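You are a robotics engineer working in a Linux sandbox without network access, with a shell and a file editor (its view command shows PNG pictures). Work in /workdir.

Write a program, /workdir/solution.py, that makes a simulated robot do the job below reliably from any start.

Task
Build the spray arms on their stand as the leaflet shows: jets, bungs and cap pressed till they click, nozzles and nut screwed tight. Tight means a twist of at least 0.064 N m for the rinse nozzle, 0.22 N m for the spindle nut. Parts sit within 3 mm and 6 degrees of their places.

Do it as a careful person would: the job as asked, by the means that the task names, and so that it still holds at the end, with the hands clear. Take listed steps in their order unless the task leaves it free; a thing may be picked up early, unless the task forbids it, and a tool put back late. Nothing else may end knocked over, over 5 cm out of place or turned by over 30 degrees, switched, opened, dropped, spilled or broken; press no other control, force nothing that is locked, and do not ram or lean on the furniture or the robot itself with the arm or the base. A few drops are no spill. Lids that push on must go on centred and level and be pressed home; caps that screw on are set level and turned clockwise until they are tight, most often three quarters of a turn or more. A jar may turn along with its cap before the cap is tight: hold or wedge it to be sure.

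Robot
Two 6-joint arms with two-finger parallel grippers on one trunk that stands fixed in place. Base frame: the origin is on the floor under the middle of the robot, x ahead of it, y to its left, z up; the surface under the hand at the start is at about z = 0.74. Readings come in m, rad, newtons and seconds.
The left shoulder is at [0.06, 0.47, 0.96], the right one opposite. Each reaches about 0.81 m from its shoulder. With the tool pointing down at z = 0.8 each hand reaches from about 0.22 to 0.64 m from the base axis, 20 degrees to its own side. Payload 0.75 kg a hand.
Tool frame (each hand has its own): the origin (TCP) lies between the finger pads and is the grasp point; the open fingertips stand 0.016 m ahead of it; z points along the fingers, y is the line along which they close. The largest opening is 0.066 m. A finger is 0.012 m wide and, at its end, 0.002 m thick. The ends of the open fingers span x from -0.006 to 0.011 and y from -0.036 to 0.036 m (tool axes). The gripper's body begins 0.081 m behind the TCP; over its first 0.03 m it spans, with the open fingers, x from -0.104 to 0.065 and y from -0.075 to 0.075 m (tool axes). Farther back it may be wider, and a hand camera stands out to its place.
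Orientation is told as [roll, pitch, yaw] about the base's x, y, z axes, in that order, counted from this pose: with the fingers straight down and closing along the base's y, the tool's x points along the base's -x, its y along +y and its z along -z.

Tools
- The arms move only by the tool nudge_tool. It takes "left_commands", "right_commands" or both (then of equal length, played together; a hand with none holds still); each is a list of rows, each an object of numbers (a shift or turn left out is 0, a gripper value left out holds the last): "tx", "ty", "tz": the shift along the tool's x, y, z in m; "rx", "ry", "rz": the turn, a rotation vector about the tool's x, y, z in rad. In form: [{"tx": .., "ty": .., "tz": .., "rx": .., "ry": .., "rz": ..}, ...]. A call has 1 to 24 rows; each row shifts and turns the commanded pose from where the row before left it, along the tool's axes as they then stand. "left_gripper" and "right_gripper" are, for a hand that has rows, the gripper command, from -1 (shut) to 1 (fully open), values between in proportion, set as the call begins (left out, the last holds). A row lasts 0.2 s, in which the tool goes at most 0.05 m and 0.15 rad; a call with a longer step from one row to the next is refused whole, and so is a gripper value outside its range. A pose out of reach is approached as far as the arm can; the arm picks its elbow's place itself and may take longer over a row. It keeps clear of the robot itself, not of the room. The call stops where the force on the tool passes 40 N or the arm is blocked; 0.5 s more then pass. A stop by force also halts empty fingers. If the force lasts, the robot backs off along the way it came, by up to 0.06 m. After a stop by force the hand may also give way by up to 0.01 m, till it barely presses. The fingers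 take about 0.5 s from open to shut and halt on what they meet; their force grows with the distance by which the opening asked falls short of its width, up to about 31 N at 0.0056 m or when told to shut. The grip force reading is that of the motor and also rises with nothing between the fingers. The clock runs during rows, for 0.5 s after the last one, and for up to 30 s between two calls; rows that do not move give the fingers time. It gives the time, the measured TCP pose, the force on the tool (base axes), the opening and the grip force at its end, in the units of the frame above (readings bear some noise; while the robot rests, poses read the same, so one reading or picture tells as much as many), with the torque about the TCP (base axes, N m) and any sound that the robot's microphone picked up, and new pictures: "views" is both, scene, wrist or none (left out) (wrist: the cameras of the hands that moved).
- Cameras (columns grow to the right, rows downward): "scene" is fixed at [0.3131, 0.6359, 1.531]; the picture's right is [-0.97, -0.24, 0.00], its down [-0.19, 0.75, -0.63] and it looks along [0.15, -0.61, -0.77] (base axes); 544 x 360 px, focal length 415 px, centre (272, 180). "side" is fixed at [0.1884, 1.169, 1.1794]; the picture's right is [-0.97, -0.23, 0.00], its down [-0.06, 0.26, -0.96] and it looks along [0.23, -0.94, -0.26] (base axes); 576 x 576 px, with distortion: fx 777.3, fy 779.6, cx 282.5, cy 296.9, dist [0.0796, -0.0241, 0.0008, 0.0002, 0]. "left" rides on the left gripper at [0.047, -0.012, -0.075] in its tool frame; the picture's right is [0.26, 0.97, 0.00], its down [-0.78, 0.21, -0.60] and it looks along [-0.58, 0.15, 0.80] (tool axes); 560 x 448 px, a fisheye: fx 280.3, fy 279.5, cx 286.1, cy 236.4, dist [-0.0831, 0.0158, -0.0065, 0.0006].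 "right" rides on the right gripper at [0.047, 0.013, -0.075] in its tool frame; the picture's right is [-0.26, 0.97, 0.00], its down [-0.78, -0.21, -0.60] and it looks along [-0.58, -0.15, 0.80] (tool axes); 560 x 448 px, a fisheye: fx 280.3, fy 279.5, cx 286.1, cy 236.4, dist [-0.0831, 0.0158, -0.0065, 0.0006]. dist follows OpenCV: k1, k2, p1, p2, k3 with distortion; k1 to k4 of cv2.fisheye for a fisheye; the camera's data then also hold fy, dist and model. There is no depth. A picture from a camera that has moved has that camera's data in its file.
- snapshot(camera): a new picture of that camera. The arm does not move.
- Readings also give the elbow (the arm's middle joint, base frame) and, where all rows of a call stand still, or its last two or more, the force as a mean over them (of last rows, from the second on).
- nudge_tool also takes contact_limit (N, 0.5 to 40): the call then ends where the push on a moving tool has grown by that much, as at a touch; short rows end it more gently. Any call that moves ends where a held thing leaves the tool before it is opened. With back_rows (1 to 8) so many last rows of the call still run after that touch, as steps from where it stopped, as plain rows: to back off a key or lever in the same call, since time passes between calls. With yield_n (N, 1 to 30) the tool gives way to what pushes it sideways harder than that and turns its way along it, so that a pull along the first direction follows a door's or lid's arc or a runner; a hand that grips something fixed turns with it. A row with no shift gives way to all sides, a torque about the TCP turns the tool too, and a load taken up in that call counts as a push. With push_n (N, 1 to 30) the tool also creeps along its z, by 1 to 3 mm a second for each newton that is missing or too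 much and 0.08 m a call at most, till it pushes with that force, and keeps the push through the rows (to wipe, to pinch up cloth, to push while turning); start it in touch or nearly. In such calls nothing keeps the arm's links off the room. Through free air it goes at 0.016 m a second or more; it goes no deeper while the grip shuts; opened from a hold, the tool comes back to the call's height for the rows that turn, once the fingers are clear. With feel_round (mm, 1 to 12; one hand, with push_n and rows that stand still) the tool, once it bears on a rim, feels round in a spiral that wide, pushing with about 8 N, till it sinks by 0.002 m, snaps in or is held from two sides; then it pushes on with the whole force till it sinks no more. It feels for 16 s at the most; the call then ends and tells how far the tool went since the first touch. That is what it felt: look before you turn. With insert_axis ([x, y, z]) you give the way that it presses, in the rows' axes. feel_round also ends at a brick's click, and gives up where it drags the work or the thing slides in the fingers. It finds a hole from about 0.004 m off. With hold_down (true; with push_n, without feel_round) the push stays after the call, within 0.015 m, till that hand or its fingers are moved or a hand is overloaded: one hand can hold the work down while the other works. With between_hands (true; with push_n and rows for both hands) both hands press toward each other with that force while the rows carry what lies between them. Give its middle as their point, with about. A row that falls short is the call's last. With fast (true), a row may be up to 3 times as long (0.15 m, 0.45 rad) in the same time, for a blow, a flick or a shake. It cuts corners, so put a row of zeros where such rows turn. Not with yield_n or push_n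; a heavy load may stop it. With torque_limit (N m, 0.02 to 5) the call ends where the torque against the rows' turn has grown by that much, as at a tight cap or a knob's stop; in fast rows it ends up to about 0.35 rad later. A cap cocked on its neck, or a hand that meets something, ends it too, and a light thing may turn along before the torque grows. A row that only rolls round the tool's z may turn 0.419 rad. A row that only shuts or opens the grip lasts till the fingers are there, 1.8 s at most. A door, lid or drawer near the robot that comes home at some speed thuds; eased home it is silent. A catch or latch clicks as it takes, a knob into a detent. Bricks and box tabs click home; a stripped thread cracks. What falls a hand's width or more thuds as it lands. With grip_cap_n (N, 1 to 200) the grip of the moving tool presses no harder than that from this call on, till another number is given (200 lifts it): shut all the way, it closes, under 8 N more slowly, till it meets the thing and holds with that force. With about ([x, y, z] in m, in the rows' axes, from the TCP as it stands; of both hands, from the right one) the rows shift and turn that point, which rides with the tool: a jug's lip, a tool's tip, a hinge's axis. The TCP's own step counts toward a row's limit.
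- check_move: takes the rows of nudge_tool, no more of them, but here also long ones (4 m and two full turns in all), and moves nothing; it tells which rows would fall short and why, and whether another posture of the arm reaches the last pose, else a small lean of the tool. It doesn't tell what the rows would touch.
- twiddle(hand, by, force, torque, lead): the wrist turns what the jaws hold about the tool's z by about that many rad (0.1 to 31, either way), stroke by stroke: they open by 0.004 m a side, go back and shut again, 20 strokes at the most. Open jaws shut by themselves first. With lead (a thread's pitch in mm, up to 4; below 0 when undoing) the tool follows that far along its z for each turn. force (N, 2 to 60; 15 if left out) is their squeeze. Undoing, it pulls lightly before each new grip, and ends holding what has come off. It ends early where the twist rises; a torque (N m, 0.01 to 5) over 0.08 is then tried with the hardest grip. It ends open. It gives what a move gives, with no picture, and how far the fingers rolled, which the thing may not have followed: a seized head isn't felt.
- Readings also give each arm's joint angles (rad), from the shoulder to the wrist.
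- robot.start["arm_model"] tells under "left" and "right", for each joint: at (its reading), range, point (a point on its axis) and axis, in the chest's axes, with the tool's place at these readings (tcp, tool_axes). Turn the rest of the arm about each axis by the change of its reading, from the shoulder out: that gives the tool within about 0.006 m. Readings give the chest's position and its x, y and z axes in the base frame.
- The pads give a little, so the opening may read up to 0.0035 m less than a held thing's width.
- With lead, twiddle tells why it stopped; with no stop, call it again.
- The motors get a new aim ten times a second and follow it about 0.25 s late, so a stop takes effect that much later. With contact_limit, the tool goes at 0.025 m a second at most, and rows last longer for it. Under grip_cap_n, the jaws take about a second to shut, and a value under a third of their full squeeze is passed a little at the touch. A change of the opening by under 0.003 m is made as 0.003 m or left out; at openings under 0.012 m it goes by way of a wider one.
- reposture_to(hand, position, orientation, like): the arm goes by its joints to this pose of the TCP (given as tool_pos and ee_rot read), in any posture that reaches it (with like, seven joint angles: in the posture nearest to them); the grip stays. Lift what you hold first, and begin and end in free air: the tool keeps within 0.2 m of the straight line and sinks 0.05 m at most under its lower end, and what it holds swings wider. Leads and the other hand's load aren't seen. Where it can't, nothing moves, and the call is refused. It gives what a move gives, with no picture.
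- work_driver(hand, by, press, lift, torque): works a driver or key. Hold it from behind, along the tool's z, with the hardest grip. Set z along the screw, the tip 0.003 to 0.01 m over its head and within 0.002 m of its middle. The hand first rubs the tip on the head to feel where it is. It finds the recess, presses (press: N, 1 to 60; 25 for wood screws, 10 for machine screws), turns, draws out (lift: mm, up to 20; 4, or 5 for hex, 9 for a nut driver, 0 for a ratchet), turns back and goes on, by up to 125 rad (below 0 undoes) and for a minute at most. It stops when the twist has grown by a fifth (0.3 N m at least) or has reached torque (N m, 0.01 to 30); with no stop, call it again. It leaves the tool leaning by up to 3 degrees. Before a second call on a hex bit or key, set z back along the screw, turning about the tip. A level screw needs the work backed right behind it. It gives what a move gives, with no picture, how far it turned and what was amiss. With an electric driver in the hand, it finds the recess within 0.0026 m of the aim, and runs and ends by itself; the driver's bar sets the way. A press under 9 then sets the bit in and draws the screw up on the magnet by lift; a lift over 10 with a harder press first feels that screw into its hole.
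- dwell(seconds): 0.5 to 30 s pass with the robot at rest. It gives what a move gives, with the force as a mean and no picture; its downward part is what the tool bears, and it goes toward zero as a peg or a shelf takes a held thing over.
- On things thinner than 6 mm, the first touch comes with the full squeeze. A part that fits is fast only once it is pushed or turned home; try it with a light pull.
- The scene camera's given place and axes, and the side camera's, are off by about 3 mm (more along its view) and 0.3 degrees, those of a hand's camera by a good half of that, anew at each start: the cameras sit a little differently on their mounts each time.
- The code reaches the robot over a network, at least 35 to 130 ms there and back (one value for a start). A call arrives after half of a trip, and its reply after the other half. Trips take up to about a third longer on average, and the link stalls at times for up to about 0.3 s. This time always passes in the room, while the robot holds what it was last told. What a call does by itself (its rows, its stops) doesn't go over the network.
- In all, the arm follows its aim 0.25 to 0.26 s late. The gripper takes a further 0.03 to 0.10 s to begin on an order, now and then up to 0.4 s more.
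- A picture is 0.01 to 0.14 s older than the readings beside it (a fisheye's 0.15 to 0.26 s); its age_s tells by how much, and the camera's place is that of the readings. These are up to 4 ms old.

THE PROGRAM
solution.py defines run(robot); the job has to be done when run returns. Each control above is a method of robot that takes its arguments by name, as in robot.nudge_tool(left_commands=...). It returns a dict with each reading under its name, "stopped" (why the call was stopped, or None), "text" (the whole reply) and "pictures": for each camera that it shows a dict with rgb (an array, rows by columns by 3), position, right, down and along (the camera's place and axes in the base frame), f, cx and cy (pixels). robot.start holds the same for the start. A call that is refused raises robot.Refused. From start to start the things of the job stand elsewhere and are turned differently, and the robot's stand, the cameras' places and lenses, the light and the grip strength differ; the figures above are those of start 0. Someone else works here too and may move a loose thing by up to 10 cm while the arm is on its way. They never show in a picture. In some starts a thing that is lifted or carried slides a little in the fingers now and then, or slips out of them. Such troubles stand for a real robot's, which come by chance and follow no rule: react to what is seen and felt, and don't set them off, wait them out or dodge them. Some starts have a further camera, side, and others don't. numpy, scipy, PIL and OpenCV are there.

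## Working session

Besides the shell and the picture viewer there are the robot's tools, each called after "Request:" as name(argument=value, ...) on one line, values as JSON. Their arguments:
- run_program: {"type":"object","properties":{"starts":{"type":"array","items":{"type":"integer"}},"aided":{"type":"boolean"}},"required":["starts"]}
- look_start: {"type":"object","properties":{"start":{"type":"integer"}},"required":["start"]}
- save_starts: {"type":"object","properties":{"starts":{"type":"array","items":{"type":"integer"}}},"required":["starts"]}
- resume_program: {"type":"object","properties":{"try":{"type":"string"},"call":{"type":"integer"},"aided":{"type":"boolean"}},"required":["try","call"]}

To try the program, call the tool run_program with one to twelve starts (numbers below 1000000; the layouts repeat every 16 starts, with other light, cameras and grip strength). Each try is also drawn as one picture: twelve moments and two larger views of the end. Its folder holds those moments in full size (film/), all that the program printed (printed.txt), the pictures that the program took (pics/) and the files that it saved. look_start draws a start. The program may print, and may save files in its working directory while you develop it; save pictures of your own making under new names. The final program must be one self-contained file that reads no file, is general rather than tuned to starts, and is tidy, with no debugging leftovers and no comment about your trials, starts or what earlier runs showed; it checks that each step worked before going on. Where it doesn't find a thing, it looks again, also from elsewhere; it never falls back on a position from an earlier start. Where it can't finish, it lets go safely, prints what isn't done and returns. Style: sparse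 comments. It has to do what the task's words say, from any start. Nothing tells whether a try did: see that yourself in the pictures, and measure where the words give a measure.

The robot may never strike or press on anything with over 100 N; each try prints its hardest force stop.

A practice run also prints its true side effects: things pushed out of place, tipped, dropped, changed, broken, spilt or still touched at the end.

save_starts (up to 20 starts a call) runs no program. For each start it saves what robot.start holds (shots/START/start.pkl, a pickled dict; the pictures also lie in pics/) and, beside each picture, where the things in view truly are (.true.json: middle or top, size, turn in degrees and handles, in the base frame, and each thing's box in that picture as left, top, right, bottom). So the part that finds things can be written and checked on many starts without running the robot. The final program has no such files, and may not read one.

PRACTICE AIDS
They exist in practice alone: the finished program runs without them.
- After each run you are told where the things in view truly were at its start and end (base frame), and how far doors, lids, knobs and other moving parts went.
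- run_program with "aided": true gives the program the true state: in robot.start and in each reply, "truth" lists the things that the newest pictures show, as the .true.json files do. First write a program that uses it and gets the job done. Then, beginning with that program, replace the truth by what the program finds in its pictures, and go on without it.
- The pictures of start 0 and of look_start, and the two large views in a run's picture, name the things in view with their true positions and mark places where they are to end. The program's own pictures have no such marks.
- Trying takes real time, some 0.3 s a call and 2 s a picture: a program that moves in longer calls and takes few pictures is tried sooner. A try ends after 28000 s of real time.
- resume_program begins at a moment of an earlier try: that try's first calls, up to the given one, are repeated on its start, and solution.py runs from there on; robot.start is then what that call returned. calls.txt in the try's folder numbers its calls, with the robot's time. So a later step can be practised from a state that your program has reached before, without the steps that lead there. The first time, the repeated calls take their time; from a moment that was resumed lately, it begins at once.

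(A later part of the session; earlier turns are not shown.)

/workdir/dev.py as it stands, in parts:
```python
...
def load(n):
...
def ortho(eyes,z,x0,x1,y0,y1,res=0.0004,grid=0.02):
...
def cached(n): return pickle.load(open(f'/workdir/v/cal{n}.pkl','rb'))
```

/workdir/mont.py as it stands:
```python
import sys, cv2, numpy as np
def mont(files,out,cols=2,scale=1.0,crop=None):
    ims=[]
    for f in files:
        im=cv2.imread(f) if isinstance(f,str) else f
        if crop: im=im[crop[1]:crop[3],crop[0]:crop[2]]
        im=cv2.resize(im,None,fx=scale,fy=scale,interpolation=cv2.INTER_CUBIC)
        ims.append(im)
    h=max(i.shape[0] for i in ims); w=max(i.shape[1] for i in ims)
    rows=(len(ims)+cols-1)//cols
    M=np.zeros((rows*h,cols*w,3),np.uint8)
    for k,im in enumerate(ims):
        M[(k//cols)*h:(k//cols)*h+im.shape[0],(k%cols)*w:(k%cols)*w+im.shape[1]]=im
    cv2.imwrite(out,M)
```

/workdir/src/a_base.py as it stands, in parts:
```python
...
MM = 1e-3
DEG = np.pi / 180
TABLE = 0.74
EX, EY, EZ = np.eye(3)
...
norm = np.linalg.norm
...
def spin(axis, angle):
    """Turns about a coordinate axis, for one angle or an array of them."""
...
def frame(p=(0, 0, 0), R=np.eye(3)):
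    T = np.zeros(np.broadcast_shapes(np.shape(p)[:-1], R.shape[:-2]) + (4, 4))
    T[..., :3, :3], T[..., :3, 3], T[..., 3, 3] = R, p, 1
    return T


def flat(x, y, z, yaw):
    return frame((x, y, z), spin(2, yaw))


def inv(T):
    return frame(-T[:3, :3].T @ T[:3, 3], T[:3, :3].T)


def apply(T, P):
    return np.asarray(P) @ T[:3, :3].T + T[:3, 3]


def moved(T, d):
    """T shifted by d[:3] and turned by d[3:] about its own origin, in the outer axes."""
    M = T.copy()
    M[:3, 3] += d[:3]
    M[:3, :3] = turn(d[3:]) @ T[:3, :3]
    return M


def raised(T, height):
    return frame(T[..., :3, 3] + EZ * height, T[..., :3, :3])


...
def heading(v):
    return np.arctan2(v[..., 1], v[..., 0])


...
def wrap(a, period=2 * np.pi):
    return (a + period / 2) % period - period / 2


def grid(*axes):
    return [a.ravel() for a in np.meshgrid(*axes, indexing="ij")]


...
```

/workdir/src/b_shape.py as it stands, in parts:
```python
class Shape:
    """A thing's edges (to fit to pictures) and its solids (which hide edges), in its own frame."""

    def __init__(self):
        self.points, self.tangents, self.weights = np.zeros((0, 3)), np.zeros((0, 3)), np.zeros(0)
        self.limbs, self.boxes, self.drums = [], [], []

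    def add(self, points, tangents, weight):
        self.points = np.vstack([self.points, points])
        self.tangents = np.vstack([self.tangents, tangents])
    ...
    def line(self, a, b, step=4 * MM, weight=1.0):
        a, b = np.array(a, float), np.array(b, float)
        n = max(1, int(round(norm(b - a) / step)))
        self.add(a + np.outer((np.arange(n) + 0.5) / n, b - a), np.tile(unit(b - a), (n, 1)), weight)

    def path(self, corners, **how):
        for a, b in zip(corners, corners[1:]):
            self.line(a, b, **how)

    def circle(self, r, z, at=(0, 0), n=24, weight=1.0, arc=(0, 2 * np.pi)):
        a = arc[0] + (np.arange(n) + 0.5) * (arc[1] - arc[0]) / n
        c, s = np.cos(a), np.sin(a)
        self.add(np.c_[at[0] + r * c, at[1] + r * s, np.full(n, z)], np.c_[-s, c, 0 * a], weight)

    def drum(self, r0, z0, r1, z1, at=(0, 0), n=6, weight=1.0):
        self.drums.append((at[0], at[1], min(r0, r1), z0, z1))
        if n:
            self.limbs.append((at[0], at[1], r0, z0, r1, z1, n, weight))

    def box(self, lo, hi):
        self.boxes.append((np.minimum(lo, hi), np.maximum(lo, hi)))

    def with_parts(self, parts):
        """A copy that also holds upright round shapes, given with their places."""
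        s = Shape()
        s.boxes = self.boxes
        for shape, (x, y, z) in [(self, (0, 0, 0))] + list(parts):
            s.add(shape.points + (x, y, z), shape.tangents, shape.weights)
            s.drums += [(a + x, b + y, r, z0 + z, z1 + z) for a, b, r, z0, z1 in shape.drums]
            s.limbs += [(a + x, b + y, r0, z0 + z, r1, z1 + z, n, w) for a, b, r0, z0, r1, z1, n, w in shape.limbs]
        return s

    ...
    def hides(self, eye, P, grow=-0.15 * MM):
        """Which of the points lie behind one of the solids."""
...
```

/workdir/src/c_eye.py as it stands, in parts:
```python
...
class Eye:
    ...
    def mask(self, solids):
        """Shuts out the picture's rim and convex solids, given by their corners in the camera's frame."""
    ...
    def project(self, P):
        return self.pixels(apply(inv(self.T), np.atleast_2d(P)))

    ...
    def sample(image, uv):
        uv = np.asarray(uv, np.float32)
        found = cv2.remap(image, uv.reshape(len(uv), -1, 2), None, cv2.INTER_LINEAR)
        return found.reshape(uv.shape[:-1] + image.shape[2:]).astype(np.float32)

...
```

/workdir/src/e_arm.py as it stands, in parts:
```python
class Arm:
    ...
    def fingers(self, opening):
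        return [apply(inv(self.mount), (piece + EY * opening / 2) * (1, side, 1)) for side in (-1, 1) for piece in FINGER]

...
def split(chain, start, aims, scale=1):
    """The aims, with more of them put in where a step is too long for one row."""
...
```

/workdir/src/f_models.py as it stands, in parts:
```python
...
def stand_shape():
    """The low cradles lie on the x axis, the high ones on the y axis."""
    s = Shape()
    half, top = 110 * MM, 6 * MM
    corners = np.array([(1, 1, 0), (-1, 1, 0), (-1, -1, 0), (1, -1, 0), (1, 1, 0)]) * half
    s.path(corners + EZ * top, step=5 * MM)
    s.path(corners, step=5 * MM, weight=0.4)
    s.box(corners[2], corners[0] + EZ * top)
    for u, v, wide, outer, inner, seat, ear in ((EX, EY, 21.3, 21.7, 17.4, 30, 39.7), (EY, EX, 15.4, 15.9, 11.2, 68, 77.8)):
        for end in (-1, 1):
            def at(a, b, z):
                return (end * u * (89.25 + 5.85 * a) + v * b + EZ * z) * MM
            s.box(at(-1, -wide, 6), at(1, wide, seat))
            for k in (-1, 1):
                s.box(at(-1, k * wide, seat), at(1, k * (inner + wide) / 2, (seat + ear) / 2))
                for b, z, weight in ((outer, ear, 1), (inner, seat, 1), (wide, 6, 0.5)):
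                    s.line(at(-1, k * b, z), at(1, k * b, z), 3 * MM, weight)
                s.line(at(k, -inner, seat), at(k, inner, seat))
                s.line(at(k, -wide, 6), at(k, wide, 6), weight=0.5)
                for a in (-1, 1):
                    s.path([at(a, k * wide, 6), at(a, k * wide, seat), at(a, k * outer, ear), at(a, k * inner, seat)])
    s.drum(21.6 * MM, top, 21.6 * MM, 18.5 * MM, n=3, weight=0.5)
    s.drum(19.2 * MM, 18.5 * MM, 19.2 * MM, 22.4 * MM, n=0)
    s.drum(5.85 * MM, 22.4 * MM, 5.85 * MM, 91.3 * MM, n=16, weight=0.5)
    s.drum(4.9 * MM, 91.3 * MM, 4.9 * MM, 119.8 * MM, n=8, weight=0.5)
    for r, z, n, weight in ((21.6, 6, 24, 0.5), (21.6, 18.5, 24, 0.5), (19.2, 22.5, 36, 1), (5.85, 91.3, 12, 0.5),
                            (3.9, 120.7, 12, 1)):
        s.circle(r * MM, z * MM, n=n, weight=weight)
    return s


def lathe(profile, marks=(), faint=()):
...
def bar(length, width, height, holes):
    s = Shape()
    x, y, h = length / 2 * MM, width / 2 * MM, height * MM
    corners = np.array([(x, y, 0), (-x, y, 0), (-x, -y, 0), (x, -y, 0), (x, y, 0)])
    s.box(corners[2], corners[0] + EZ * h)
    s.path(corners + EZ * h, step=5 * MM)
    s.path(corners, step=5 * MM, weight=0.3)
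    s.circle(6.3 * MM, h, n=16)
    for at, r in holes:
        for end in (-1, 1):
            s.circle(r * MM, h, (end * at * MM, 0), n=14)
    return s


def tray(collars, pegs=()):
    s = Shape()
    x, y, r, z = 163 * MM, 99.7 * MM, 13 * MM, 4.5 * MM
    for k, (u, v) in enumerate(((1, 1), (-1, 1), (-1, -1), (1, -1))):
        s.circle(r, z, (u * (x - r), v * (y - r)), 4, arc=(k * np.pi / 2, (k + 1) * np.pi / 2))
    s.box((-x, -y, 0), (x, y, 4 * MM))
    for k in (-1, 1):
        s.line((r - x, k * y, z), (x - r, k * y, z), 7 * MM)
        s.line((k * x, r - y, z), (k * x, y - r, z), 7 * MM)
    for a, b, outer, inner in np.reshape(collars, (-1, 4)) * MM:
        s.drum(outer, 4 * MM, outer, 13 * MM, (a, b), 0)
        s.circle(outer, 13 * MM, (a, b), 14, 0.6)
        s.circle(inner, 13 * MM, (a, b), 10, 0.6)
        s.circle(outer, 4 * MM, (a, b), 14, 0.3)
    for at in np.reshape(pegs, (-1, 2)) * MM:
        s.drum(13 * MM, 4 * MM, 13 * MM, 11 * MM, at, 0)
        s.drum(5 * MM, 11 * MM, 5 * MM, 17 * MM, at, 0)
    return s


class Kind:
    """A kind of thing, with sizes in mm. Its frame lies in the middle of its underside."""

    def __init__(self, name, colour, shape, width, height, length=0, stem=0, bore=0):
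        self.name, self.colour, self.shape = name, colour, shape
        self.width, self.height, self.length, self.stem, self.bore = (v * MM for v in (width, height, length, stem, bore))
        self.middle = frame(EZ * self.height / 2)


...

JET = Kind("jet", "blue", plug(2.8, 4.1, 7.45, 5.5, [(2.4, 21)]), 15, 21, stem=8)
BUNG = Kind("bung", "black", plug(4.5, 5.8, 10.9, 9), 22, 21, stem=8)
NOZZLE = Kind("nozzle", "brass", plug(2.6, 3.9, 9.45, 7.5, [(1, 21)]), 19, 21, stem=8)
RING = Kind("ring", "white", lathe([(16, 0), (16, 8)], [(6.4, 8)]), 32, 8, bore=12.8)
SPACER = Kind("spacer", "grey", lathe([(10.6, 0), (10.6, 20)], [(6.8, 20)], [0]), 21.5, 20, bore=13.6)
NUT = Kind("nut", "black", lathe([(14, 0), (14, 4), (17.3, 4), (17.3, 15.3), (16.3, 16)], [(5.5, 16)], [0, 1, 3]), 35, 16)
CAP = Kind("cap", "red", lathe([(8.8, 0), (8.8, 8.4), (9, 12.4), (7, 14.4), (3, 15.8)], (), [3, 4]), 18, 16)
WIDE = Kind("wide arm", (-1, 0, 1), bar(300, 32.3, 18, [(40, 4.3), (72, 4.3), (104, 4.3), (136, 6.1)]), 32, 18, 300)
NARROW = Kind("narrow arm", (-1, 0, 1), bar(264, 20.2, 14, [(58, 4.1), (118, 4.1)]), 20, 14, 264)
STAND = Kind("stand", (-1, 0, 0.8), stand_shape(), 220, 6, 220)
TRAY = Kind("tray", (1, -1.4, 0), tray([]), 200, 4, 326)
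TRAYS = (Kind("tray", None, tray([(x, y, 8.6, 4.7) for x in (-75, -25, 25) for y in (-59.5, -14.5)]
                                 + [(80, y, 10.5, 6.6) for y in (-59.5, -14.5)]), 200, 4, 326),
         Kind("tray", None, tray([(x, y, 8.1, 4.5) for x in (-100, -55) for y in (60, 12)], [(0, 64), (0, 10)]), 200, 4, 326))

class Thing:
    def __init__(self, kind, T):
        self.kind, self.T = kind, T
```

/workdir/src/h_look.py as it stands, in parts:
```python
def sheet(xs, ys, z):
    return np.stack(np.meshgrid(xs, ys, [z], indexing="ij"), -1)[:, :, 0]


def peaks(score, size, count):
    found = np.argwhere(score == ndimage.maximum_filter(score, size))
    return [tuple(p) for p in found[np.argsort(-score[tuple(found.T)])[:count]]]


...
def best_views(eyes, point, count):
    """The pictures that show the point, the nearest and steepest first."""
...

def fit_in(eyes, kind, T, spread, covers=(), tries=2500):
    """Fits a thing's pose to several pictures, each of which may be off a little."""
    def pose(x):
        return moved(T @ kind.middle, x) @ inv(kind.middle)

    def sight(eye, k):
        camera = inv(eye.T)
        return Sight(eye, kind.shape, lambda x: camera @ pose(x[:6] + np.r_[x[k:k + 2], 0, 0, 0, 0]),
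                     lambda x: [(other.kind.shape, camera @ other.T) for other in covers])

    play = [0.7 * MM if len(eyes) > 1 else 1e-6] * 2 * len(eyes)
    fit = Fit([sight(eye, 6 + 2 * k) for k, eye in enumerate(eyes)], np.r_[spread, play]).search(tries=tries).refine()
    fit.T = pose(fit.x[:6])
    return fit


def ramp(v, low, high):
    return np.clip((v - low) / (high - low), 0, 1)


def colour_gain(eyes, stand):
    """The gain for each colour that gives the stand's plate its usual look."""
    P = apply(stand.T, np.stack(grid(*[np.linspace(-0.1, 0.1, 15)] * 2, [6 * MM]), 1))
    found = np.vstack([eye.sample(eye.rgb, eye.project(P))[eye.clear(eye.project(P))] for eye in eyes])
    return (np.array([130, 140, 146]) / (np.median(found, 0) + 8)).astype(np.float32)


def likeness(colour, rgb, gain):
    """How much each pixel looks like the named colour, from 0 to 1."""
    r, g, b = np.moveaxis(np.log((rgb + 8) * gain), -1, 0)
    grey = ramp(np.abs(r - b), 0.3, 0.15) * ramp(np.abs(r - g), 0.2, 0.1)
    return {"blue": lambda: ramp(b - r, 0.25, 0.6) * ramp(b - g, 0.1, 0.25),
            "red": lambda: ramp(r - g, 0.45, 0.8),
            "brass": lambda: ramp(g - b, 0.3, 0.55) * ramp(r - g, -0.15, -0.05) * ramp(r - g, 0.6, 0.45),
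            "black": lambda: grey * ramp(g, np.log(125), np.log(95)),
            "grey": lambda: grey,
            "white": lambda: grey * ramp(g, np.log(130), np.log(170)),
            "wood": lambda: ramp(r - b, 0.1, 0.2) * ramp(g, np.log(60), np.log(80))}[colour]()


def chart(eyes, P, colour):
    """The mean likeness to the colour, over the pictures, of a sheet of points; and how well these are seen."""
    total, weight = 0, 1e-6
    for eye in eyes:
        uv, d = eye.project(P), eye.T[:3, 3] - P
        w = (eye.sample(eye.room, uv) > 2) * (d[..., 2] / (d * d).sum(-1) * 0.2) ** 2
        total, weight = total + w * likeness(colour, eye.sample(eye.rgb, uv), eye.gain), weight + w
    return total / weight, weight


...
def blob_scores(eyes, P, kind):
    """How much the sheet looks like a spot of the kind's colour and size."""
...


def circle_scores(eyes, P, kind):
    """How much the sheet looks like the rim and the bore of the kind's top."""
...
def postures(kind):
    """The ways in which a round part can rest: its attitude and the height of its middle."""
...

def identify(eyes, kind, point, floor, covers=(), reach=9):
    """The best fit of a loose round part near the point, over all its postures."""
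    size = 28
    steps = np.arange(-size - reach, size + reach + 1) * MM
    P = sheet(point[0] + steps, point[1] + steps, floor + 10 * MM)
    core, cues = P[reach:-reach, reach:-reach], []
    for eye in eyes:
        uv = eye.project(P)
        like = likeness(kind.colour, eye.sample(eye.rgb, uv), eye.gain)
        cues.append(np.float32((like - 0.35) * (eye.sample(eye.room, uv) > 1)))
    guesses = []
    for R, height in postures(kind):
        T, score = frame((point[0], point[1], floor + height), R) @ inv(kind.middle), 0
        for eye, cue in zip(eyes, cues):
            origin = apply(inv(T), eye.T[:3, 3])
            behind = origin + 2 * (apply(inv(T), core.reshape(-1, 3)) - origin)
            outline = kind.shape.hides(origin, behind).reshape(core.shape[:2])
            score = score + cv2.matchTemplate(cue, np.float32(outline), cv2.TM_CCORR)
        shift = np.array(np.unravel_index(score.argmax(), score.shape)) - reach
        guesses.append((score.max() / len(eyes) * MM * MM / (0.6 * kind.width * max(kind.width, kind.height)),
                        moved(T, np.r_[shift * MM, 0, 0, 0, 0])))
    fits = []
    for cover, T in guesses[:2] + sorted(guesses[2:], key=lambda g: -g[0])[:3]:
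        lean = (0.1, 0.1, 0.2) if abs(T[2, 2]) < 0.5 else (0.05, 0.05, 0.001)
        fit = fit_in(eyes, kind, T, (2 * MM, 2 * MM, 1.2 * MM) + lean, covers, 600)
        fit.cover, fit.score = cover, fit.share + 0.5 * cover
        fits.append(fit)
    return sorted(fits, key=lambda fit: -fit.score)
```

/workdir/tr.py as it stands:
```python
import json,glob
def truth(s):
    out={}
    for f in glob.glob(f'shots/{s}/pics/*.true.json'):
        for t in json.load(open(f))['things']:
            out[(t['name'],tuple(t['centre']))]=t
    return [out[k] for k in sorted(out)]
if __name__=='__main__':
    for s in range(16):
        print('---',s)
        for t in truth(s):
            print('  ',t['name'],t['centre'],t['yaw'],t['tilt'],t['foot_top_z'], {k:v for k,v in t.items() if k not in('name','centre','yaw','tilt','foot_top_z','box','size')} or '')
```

View /workdir/v/a.png

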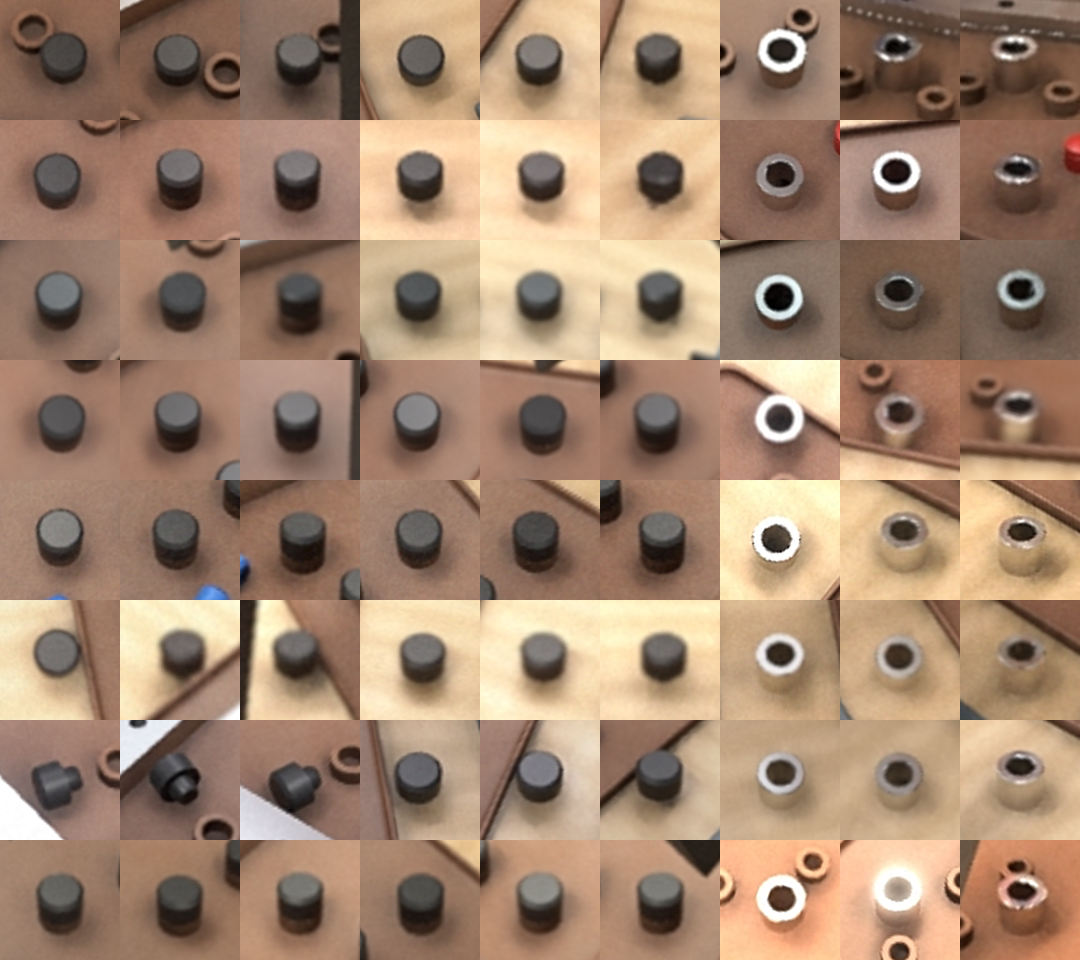

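```bash
cd /workdir
python3 - <<'E'
s=open('src/b_shape.py').read()
s=s.replace('''    """A thing's edges (to fit to pictures) and its solids (which hide edges), in its own frame."""''','''    """A thing's edges (to fit to pictures), its solids (which hide edges) and its columns (to keep clear of)."""''')
s=s.replace("self.limbs, self.boxes, self.drums = [], [], []","self.limbs, self.boxes, self.drums, self.columns = [], [], [], []")
s=s.replace('''    def with_parts(''','''    def column(self, at, half, radius, top):
        self.columns.append((at[0], at[1], 0, abs(half[0]), abs(half[1]), radius, top))

    def with_parts(''')
open('src/b_shape.py','w').write(s)

s=open('src/f_models.py').read()
s=s.replace('''    s.box(corners[2], corners[0] + EZ * top)
''','''    s.box(corners[2], corners[0] + EZ * top)
    s.column((0, 0), (half, half), 0, top)
''')
s=s.replace('''            s.box(at(-1, -wide, 6), at(1, wide, seat))
''','''            s.box(at(-1, -wide, 6), at(1, wide, seat))
            s.column(at(0, 0, 0), at(1, outer, 0) - at(0, 0, 0), 0, ear * MM)
''')
s=s.replace('''        s.circle(r * MM, z * MM, n=n, weight=weight)
    return s''','''        s.circle(r * MM, z * MM, n=n, weight=weight)
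    s.column((0, 0), (0, 0), 21.6 * MM, 23 * MM)
    s.column((0, 0), (0, 0), 5.85 * MM, SPINDLE)
    return s''')
s=s.replace('''    s.path(corners + EZ * h, step=5 * MM)
''','''    s.column((0, 0), (x, y), 0, h)
    s.path(corners + EZ * h, step=5 * MM)
''')
s=s.replace('''    s.box((-x, -y, 0), (x, y, 4 * MM))
''','''    s.box((-x, -y, 0), (x, y, 4 * MM))
    s.column((0, 0), (x, y), 0, 4 * MM)
''')
s=s.replace('''        s.line((k * x, r - y, z), (k * x, y - r, z), 7 * MM)
''','''        s.line((k * x, r - y, z), (k * x, y - r, z), 7 * MM)
        s.column((0, k * (y - 2.5 * MM)), (x - 3 * MM, 0), 3 * MM, 11 * MM)
        s.column((k * (x - 2.5 * MM), 0), (0, y - 3 * MM), 3 * MM, 11 * MM)
''')
s=s.replace('''        s.circle(outer, 13 * MM, (a, b), 14, 0.6)
        s.circle(inner, 13 * MM, (a, b), 10, 0.6)
''','''        s.column((a, b), (0, 0), outer, 13 * MM)
        s.circle(outer, 13 * MM, (a, b), 14, 0.6)
        s.circle(inner, 13 * MM, (a, b), 10, 0.6)
''')
s=s.replace('''        s.drum(13 * MM, 4 * MM, 13 * MM, 11 * MM, at, 0)
        s.drum(5 * MM, 11 * MM, 5 * MM, 17 * MM, at, 0)
''','''        s.column(at, (0, 0), 13 * MM, 11 * MM)
        s.column(at, (0, 0), 5 * MM, 17 * MM)
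''')
s="SPINDLE = 121 * MM\n\n\n"+s
s=s.replace('''    """A kind of thing, with sizes in mm. Its frame lies in the middle of its underside."""

    def __init__(self, name, colour, shape, width, height, length=0, stem=0, bore=0):
        self.name, self.colour, self.shape = name, colour, shape
        self.width, self.height, self.length, self.stem, self.bore = (v * MM for v in (width, height, length, stem, bore))
''','''    """A kind of thing, with sizes in mm. Its frame lies in the middle of its underside; it is gripped at height hold."""

    def __init__(self, name, colour, shape, width, height, length=0, hold=0, stem=0, bore=0, weight=0):
        self.name, self.colour, self.shape, self.weight = name, colour, shape, weight
        self.width, self.height, self.length, self.hold, self.stem, self.bore = (
            v * MM for v in (width, height, length, hold, stem, bore))
''')
s=s.replace("21, stem=8)","21, hold=15.5, stem=8)").replace("32, 8, bore=12.8)","32, 8, hold=4, bore=12.8)").replace("21.5, 20, bore=13.6)","21.5, 20, hold=10, bore=13.6)")
s=s.replace("35, 16)","35, 16,\n           hold=10)").replace("18, 16)","18, 16, hold=6.5)").replace("32, 18, 300)","32, 18, 300,\n            hold=8, weight=4.6)").replace("20, 14, 264)","20, 14, 264, hold=6.5, weight=2)")
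s=s[:s.index('class Thing')]+'''class Thing:
    def __init__(self, kind, T):
        self.kind, self.T = kind, T

    @property
    def middle(self):
        return apply(self.T, EZ * self.kind.height / 2)

    @property
    def lying(self):
        return abs(self.T[2, 2]) < 0.6

    @property
    def bottom(self):
        return apply(self.T, self.kind.shape.points)[:, 2].min()

    def columns(self):
        """Rows of x, y, heading, half length, half width, rounding and top."""
        kind, (x, y, z) = self.kind, self.middle
        if kind.length:
            rows = np.array(kind.shape.columns)
            rows[:, :2] = apply(self.T, rows[:, :3])[:, :2]
            rows[:, 2] = heading(self.T[:3, 0])
            rows[:, 6] += self.T[2, 3] + abs(self.T[2, 0]) * kind.length / 2
            return rows
        r, h = kind.width / 2, kind.height / 2
        if self.lying:
            return np.array([(x, y, heading(self.T[:3, 2]), h - 3 * MM, r - 3 * MM, 3 * MM, z + r)])
        return np.array([(x, y, 0, 0, 0, r, z + h)])


def beside(columns, P):
    """The level distance of each point from each column, negative inside."""
    x, y, yaw, a, b, r, _ = columns.T.astype(P.dtype)
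    dx, dy = P[..., :1] - x, P[..., 1:2] - y
    u, v = np.abs(dx * np.cos(yaw) + dy * np.sin(yaw)) - a, np.abs(dy * np.cos(yaw) - dx * np.sin(yaw)) - b
    return outside(u, v) - r


def outside(u, v):
    return np.sqrt(np.maximum(u, 0) ** 2 + np.maximum(v, 0) ** 2) + np.minimum(np.maximum(u, v), 0)
'''
open('src/f_models.py','w').write(s)

s=open('src/h_look.py').read()
s=s.replace("def fit_in(eyes, kind, T, spread, covers=(), tries=2500):","def fit_in(eyes, kind, T, spread, tries=2500):")
s=s.replace('''lambda x: camera @ pose(x[:6] + np.r_[x[k:k + 2], 0, 0, 0, 0]),
                     lambda x: [(other.kind.shape, camera @ other.T) for other in covers])''','''lambda x: camera @ pose(x[:6] + np.r_[x[k:k + 2], 0, 0, 0, 0]))''')
a=s.index('def likeness'); b=s.index('def chart')
s=s[:a]+'''def likeness(colour, rgb, gain):
    """How much each pixel looks like the named colour, from 0 to 1."""
    r, g, b = np.moveaxis(np.log((rgb + 8) * gain), -1, 0)
    glare = ramp(rgb[..., 0], 225, 250)
    if colour == "blue":
        return ramp(b - r, 0.25, 0.6) * ramp(b - g, 0.1, 0.25)
    if colour == "red":
        return ramp(r - g, 0.4, 0.7)
    if colour == "brass":
        return ramp(g - b, 0.3, 0.55) * ramp(r - g, -0.15, -0.05) * ramp(r - g, 0.6, 0.45)
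    if colour == "wood":
        return np.maximum(ramp(r - b, 0.14, 0.24) * ramp(g, np.log(60), np.log(80)), glare)
    grey = ramp(r - b, 0.28, 0.16) * ramp(r - b, -0.1, -0.03) * ramp(np.abs(r - g), 0.2, 0.1)
    if colour == "black":
        return grey * ramp(g, np.log(200), np.log(170)) * (1 - glare)
    grey = np.maximum(grey, ramp(rgb.min(-1), 235, 250))
    return grey * ramp(g, np.log(130), np.log(165)) if colour == "white" else grey


'''+s[b:]
a=s.index('def identify')
s=s[:a]+'''def identify(eyes, kind, point, floor, known=None, reach=9):
    """The best fit of a loose round part near the point, over all its postures; known is its axis as last seen."""
    steps = np.arange(-28 - reach, 29 + reach) * MM
    P = sheet(point[0] + steps, point[1] + steps, floor + 10 * MM)
    core, cues = P[reach:-reach, reach:-reach], []
    for eye in eyes:
        uv = eye.project(P)
        like = likeness(kind.colour, eye.sample(eye.rgb, uv), eye.gain)
        cues.append(np.float32((like - 0.35) * (eye.sample(eye.room, uv) > 1)))
    guesses = []
    for R, height in postures(kind):
        T, score, area = frame((point[0], point[1], floor + height), R) @ inv(kind.middle), 0, 1
        for eye, cue in zip(eyes, cues):
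            origin = apply(inv(T), eye.T[:3, 3])
            behind = origin + 2 * (apply(inv(T), core.reshape(-1, 3)) - origin)
            outline = np.float32(kind.shape.hides(origin, behind).reshape(core.shape[:2]))
            score, area = score + cv2.matchTemplate(cue, outline, cv2.TM_CCORR), area + outline.sum()
        shift = np.array(np.unravel_index(score.argmax(), score.shape)) - reach
        if kind.bore and R[2, 2] > 0.9:
            shift = shift * (known is not None and kind is RING)
        guesses.append((score.max(), area, moved(T, np.r_[shift * MM, 0, 0, 0, 0])))
    fits, full = [], 0.65 * guesses[0][1]
    for cover, _, T in guesses[:2] + sorted(guesses[2:], key=lambda g: -g[0])[:3]:
        lean = (0.1, 0.1, 0.2) if abs(T[2, 2]) < 0.5 else (0.06, 0.06, 0.001)
        shift = 3 * MM if kind.bore else 2 * MM
        fit = fit_in(eyes, kind, T, (shift, shift, 1.3 * MM) + lean, 600)
        fit.cover = cover / full
        fit.score = fit.share + 0.4 * np.clip(fit.cover, -0.5, 1.5) - 0.12 * (T[2, 2] < 0.5 and not kind.stem)
        fit.score += 0.08 * (known is not None and known @ fit.T[:3, 2] > 0.8)
        fits.append(fit)
    return sorted(fits, key=lambda fit: -fit.score)
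'''
open('src/h_look.py','w').write(s)
E
cat > src/i_world.py <<'E'
class Goal:
    """A part's place on the stand: on the spindle, or in a hole of the bar that is its carrier."""

    def __init__(self, kind, z, yaw=0.0, x=0, carrier=None):
        self.kind, self.carrier = kind, carrier
        self.local = flat(x * MM, 0, z * MM, yaw)
        self.entry = kind.stem if carrier else SPINDLE - z * MM
        self.filled, self.done, self.proud = False, False, 0.0


def leaflet():
    wide, narrow = Goal(WIDE, 32), Goal(NARROW, 70, np.pi / 2)
    return [[Goal(RING, 24)], [wide],
            [Goal(JET, 10, x=k * x, carrier=wide) for x in (40, 72, 104) for k in (-1, 1)],
            [Goal(BUNG, 10, x=k * 136, carrier=wide) for k in (-1, 1)],
            [Goal(SPACER, 50)], [narrow],
            [Goal(NOZZLE, 6, x=k * x, carrier=narrow) for x in (58, 118) for k in (-1, 1)],
            [Goal(RING, 84)], [Goal(NUT, 92)], [Goal(CAP, 111)]]


def hand_balls(opening):
    """Balls (x, y, z, radius in the tool's frame) that enclose the fingers and, generously, the gripper's body."""
    finger = [(x, side * (y + opening / 2 / MM), z, r) for side in (-1, 1) for z, y, r, xs in (
        (14.6, 1.1, 1.1, (-0.5, 3.4, 7.3)), (10, 2.4, 2.3, (-1.5, 3.3, 8)), (3, 4.4, 3.5, (-3, 2.5, 8)),
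        (-6, 7, 5, (-5, 1.5, 8)), (-18, 10.5, 7.5, (-8, 0.5, 9)), (-34, 14.5, 10, (-13, -1, 11)),
        (-52, 15, 11, (-18, -1, 16)), (-70, 15, 11, (-18, -1, 16))) for x in xs]
    body = [(x, y, -91, 14) for x in np.linspace(-96, 57, 8) for y in np.linspace(-67, 67, 7)]
    return np.array(finger + body + [(0, 0, z, 60) for z in (-150, -200)]) * MM


class World:
    """What is known of the table and the things on it."""

    CELL = 4 * MM
    XS, YS = np.arange(0.1, 0.95, CELL), np.arange(-0.75, 0.75, CELL)

    def __init__(self):
        self.stand, self.trays, self.loose = None, [], []
        self.steps = leaflet()
        self.goals = [goal for step in self.steps for goal in step]
        self.inland = self.leeway = np.ones((len(self.XS), len(self.YS)), np.float32)

    def pose(self, goal):
        return (self.pose(goal.carrier) if goal.carrier else self.stand.T) @ goal.local

    def built(self):
        return [Thing(g.kind, raised(self.pose(g), g.proud)) for g in self.goals if g.filled]

    def columns(self, without=None):
        things = [self.stand] + self.trays + self.built() + [t for t in self.loose if t is not without]
        return np.vstack([thing.columns() for thing in things])

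    def floor(self, P, kind=None):
        """The height of the table, tray or plate, or of a ring's peg."""
        columns = np.vstack([thing.columns() for thing in [self.stand] + self.trays])
        broad = (columns[:, 4] > 50 * MM) | ((columns[:, 5] == 13 * MM) & (kind is RING))
        return np.where(beside(columns[broad], P) < 0, columns[broad, 6], TABLE).max(-1)

    def lookup(self, chart, P):
        i, j = (np.clip(np.round((P[..., k] - v[0]) / self.CELL), 0, len(v) - 1).astype(int)
                for k, v in enumerate((self.XS, self.YS)))
        return chart[i, j]

    def map_table(self, eyes):
        """Charts how far each spot lies from the end of the bare table, and from what stands on its far side."""
        P = sheet(self.XS, self.YS, TABLE)
        wood, seen = chart(eyes, P, "wood")
        ours = beside(np.vstack([t.columns()[:1] for t in [self.stand] + self.trays]), P).min(-1) < 8 * MM
        other = ndimage.binary_opening(np.pad(((wood < 0.55) | (seen < 0.003)) & ~ours, 6, "edge"), np.ones((11, 11)))
        other = other[6:-6, 6:-6]
        tall = other & (P[..., 0] > 0.58) & (np.abs(P[..., 1]) < 0.4) | (P[..., 0] > 0.9)
        self.inland, self.leeway = ((ndimage.distance_transform_edt(~m) - ndimage.distance_transform_edt(m)) * self.CELL
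                                    for m in (other, tall))

    def clearance(self, T, balls, without=None):
        """The least gap between the balls, at each of the tool poses, and anything else."""
        C = (balls[:, :3] @ T[:, :3, :3].transpose(0, 2, 1) + T[:, None, :3, 3] + EZ * 2 * MM).astype(np.float32)
        radius, height = np.broadcast_to(np.float32(balls[:, 3]), C.shape[:2]), C[..., 2] - TABLE
        gaps = np.minimum(height, self.lookup(self.leeway, C) + 0.3 * height + 10 * MM) - radius
        for column in self.columns(without):
            near = C[..., 2] - radius < column[6] + 25 * MM
            P = C[near]
            gaps[near] = np.minimum(gaps[near], outside(beside(column[None], P)[:, 0], P[:, 2] - column[6]) - radius[near])
        return gaps.min(1)

    def shade(self, eye):
        """Masks the fingers, and all that stands higher than a loose part."""
        solids = eye.arm.fingers(eye.opening)
        for x, y, yaw, a, b, r, top in self.columns():
            if top > TABLE + 30 * MM:
                corners = np.stack(grid((-a - r, a + r), (-b - r, b + r), (TABLE + 25 * MM, top)), 1)
                C = apply(inv(eye.T) @ flat(x, y, 0, yaw), corners)
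                solids += [C] * int(C[:, 2].min() > 5 * MM)
        eye.mask(solids)

    def find_stand(self, eyes):
        """Its best fit anywhere in the pictures, turned the way nearest to how it last stood."""
        fits = [fit_in(best_views(eyes, T[:3, 3], 2), STAND, T @ frame(R=spin(2, k * np.pi / 2)),
                       (5 * MM, 5 * MM, 3 * MM, 0.005, 0.005, 0.03))
                for T in plate_places(eyes, STAND, 3) for k in (0, 1)]
        fit = max(fits, key=lambda fit: fit.share * (fit.count > 100))
        if fit.share < 0.62 or fit.count <= 100:
            return None
        last = heading(self.stand.T[:3, 0]) if self.stand else 0.0
        return Thing(STAND, flat(*fit.T[:2, 3], TABLE, last + wrap(heading(fit.T[:3, 0]) - last, np.pi)))

    def find_trays(self, eyes):
        def collars(views, kind, T):
            fit = fit_in(views, kind, T, (MM, MM, MM, 0.002, 0.002, 0.005), 600)
            return np.concatenate([s.hit[s.weight == 0.6] for s in fit.sights] + [[0]]).mean(), kind, fit.T

        found = []
        for T in plate_places(eyes, TRAY, 5):
            views = best_views(eyes, T[:3, 3], 3)
            rim = fit_in(views, TRAY, T, (4 * MM, 4 * MM, 2 * MM, 0.005, 0.005, 0.03))
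            if rim.share > 0.72 and rim.count > 130 and all(norm(rim.T[:3, 3] - f[0][2][:3, 3]) > 0.15 for f in found):
                found.append([max((collars(views, kind, rim.T @ frame(R=spin(2, a))) for a in (0, np.pi)),
                                  key=lambda c: c[0]) for kind in TRAYS])
            if len(found) == 2:
                break
        best = max(([f[k] for f, k in zip(found, order)] for order in ((0, 1), (1, 0))), key=lambda c: sum(t[0] for t in c))
        self.trays = [Thing(kind, flat(*T[:2, 3], TABLE, heading(T[:3, 0]))) for _, kind, T in best]

    def find_bar(self, eyes, kind):
        fits = [fit_in(best_views(eyes, T[:3, 3], 3), kind, raised(T, self.floor(T[:3, 3]) - TABLE),
                       (4 * MM, 4 * MM, 2 * MM, 0.02, 0.02, 0.03)) for T in plate_places(eyes, kind, 3)]
        return [Thing(kind, fit.T) for fit in sorted(fits, key=lambda fit: -fit.share) if fit.share > 0.75 and fit.count > 150][:1]

    def find_round(self, eyes, kind, count):
        P = sheet(np.arange(0.2, 0.8, 1.5 * MM), np.arange(-0.62, 0.56, 1.5 * MM), TABLE + 14 * MM)
        columns = np.vstack([self.stand.columns()[1:]] + [t.columns() for t in self.built() + self.loose if t.kind.length])
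        allowed = (self.lookup(self.inland, P) > 5 * MM) & (beside(columns, np.float32(P)).min(-1) > 3 * MM)
        charts = [blob_scores(eyes, P, kind)]
        if kind.bore:
            charts = [circle_scores(eyes, P + EZ * z * MM, kind) for z in ((7,) if kind is SPACER else (5, -5))] + charts
        found = []
        for score in charts:
            for p in peaks(score * allowed, 7, count + 4):
                taken = any(norm((P[p] - t.middle)[:2]) < 0.45 * t.kind.width for t in self.loose + found)
                views = best_views(eyes, P[p], 3)
                if len(found) == count or taken or score[p] < 0.15 or not views:
                    continue
                fit = identify(views, kind, P[p], self.floor(P[p], kind))[0]
                part = Thing(kind, fit.T)
                part.fit = fit
                if credible(fit, kind) and all(norm(part.middle - t.middle) > 0.7 * kind.width for t in found):
                    found.append(part)
        return found

    def wanted(self, kind):
        return sum(g.kind is kind and not g.filled for g in self.goals)

    def find_parts(self, eyes):
        """Lists the loose parts anew."""
        self.loose = []
        for eye in eyes:
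            self.shade(eye)
        for kind in (WIDE, NARROW, JET, NOZZLE, CAP, NUT, BUNG, RING, SPACER):
            if self.wanted(kind):
                self.loose += self.find_bar(eyes, kind) if kind.length else self.find_round(eyes, kind, self.wanted(kind))


def credible(fit, kind):
    return fit.count > 25 and fit.share > 0.68 and fit.cover > (-0.35 if kind is SPACER else 0.1)
E
cat > c3.py <<'E'
from dev import *
def prep(n):
    arms,eyes,scene,stand,trays,last,tr=cached(n); w=World()
    stand.kind=STAND; w.stand=stand
    for t in trays: t.kind=TRAYS[int(t.T[1,3]<0)]
    w.trays=trays
    for a in arms:
        E=[e for e in eyes if e.arm is a]; g=colour_gain(E[1:],stand)
        for e in E: e.gain=g
    return arms,eyes,w,tr
if __name__=='__main__':
  for n in map(int,sys.argv[1:]):
    t0=time.time(); arms,eyes,w,tr=prep(n)
    off=w.stand.T[:3,3]-[t for t in tr if 'stand' in t['name']][0]['centre']; off[2]=0
    w.map_table(eyes); w.find_parts(eyes); out={}
    for p in w.loose:
        kind=p.kind; c=p.middle; tilt=np.arccos(p.T[2,2])/DEG
        m=[t for t in tr if kind.name.split()[0] in t['name'] and norm((c-off-t['centre'])[:2])<.014]
        bad=m and abs(m[0]['tilt']-tilt)>20
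        out.setdefault(kind,[]).append(('%d/%d'%(p.fit.share*100,p.fit.cover*10) if hasattr(p,'fit') else '')+('' if tilt<8 else 't%d'%tilt)+('' if m else '?')+('BAD%d'%m[0]['tilt'] if bad else ''))
    print(n,'%.0fs'%(time.time()-t0),len(w.loose),' '.join(k.name[:3]+':'+','.join(v) for k,v in out.items()),flush=True)
    for p in w.loose: p.__dict__.pop('fit',0)
    im=ortho(eyes,.752,.2,.85,-.62,.62,.002,0); P=np.stack(np.meshgrid(np.arange(.2,.85,.002),np.arange(.62,-.62,-.002)),-1)
    im[np.abs(w.lookup(w.inland,P))<.005]=(0,200,0); im[np.abs(w.lookup(w.leeway,P))<.005]=(0,0,255)
    for p in w.loose:
        c=((p.middle[:2]-(.2,.62))/(.002,-.002)).astype(int); cv2.circle(im,tuple(c.tolist()),int(p.kind.width/.004)+3,(255,0,255),1)
    cv2.imwrite(f'v/o{n}.png',np.rot90(im))
    pickle.dump(([(p.kind.name,p.T) for p in w.loose],w.inland,w.leeway),open(f'v/w{n}.pkl','wb'))
E
(python3 c3.py 0 1 2 3 4 5 6 7 17 > v/a.txt 2>&1 &) ; python3 c3.py 8 9 10 11 12 13 14 15; sleep 25; cat v/a.txt
```

```text
8 45s 19 wid: nar: jet:81/6t91,87/8t91,93/6,90/5,87/5,88/1t178 noz:90/4,84/5t90,85/4t91?,89/4? cap:84/8? nut:98/4? bun:91/4,91/4 rin:93/6,94/6 spa:82/0
9 42s 19 wid: nar: jet:81/5t91,85/4,84/4,86/5,84/4,85/4t89 noz:82/5t89?,89/6?,94/3,89/5t178 cap:84/9? nut:89/6? bun:82/4,83/5 rin:86/7,92/7 spa:81/0
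10 44s 19 wid: nar: jet:72/7t88,83/6,80/6,75/7t92,86/5,86/6 noz:88/8?,88/5,85/4t90,88/4t89? cap:81/8? nut:92/5? bun:79/2,86/2 rin:92/4,91/4 spa:80/0
11 41s 19 wid: nar: jet:85/7t90,80/6t90,87/6,85/7,87/6,87/4t90 noz:87/8,78/7,82/6?,86/5? cap:82/9? nut:88/5? bun:86/5,83/2t90 rin:89/6,83/7 spa:83/1
12 42s 19 wid: nar: jet:87/8t91,88/7,88/6,81/5t91,86/6,83/4t92 noz:93/8,92/8,79/5?,80/3? cap:85/9? nut:88/6? bun:86/4,86/4t90 rin:94/6,92/7 spa:87/-1
13 42s 19 wid: nar: jet:86/6,91/5,90/6,91/7,92/3t179,90/4t90 noz:85/8t178,90/8?,94/4,85/4? cap:84/9? nut:87/6? bun:88/4,89/3 rin:85/4,91/4 spa:79/-2
14 44s 19 wid: nar: jet:79/7t92,73/8t92,86/7,84/6,79/7,79/6 noz:78/9,85/8t179,90/5?,94/3? cap:83/8? nut:89/6? bun:84/5,79/5 rin:93/6,85/6 spa:87/1
15 40s 19 wid: nar: jet:86/6t91,78/5t92,91/6,90/5,90/5,87/6t91 noz:76/3?,84/4,90/5,89/2? cap:83/9? nut:92/3? bun:88/3t9,89/1t90 rin:87/6,94/7 spa:89/3
0 43s 19 wid: nar: jet:91/7t90,85/8t90,83/6t90,86/6,92/7,91/7 noz:93/9?,83/6t90,95/6?,92/7 cap:82/9? nut:96/6? bun:86/3,86/5 rin:92/7,96/6 spa:90/0
1 45s 18 wid: nar: jet:79/7t91,74/1t89,78/5,78/6,77/5,84/6 noz:89/6,85/4?,91/6?,82/4 cap:84/6? bun:82/3,80/4 rin:95/5,94/6 spa:92/2
2 42s 19 wid: nar: jet:83/7t90,93/6,89/7,86/6,94/6,82/4t90 noz:93/8?,90/7?,93/8t179,89/6t89 cap:84/9? nut:93/5? bun:88/2,85/5 rin:89/6,96/5 spa:91/0
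3 41s 19 wid: nar: jet:71/6t94,80/6,86/5,81/6,79/6,82/6t91 noz:82/7t89?,91/5,86/4,79/5t90? cap:85/9? nut:95/3? bun:83/1,77/3 rin:90/7,94/6 spa:86/1
4 42s 19 wid: nar: jet:78/5t90,81/8t91,80/6t91,85/7,86/6,87/5 noz:86/8,76/6t92?,77/6t89?,82/4 cap:79/9? nut:83/6? bun:80/3,81/4 rin:90/6,93/6 spa:90/2
5 43s 19 wid: nar: jet:84/6t91,87/7t91,86/5,86/6,88/6,75/1t90 noz:76/8t91,86/5?,88/5?,82/5t89 cap:81/8? nut:82/6? bun:86/4,81/5 rin:87/7,87/6 spa:78/0
6 47s 17 wid: nar: jet:93/6t89,85/6,91/5,88/6,71/7t89 noz:88/4?,89/4,86/5,76/2? cap:81/6? nut:90/5? bun:85/3 rin:91/5,90/5 spa:82/1
7 40s 19 wid: nar: jet:86/7,83/6,83/6,86/6,85/7,86/6t89 noz:80/9?,73/5?,78/7,87/4 cap:82/9? nut:79/4? bun:84/1,80/3 rin:84/7,88/7 spa:75/0
```

```bash
cd /workdir && tail -1 v/a.txt; python3 -c "
from mont import mont
mont([f'v/o{n}.png' for n in (1,6,0,17,4,15,10,7)],'v/a.png',2,1.3)"; python3 -c "
from tr import truth
for t in truth(6): print(t['name'],t['centre'],t['tilt'])" | grep -E 'jet|bung'
```

```text
7 40s 19 wid: nar: jet:86/7,83/6,83/6,86/6,85/7,86/6t89 noz:80/9?,73/5?,78/7,87/4 cap:82/9? nut:79/4? bun:84/1,80/3 rin:84/7,88/7 spa:75/0
end bung [0.511, 0.413, 0.751] 90
end bung [0.582, 0.163, 0.75] 0
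wash jet [0.377, 0.246, 0.751] 90
wash jet [0.415, 0.22, 0.756] 0
wash jet [0.461, 0.405, 0.747] 90
wash jet [0.465, 0.22, 0.756] 0
wash jet [0.483, 0.4, 0.747] 90
wash jet [0.515, 0.22, 0.756] 0
```

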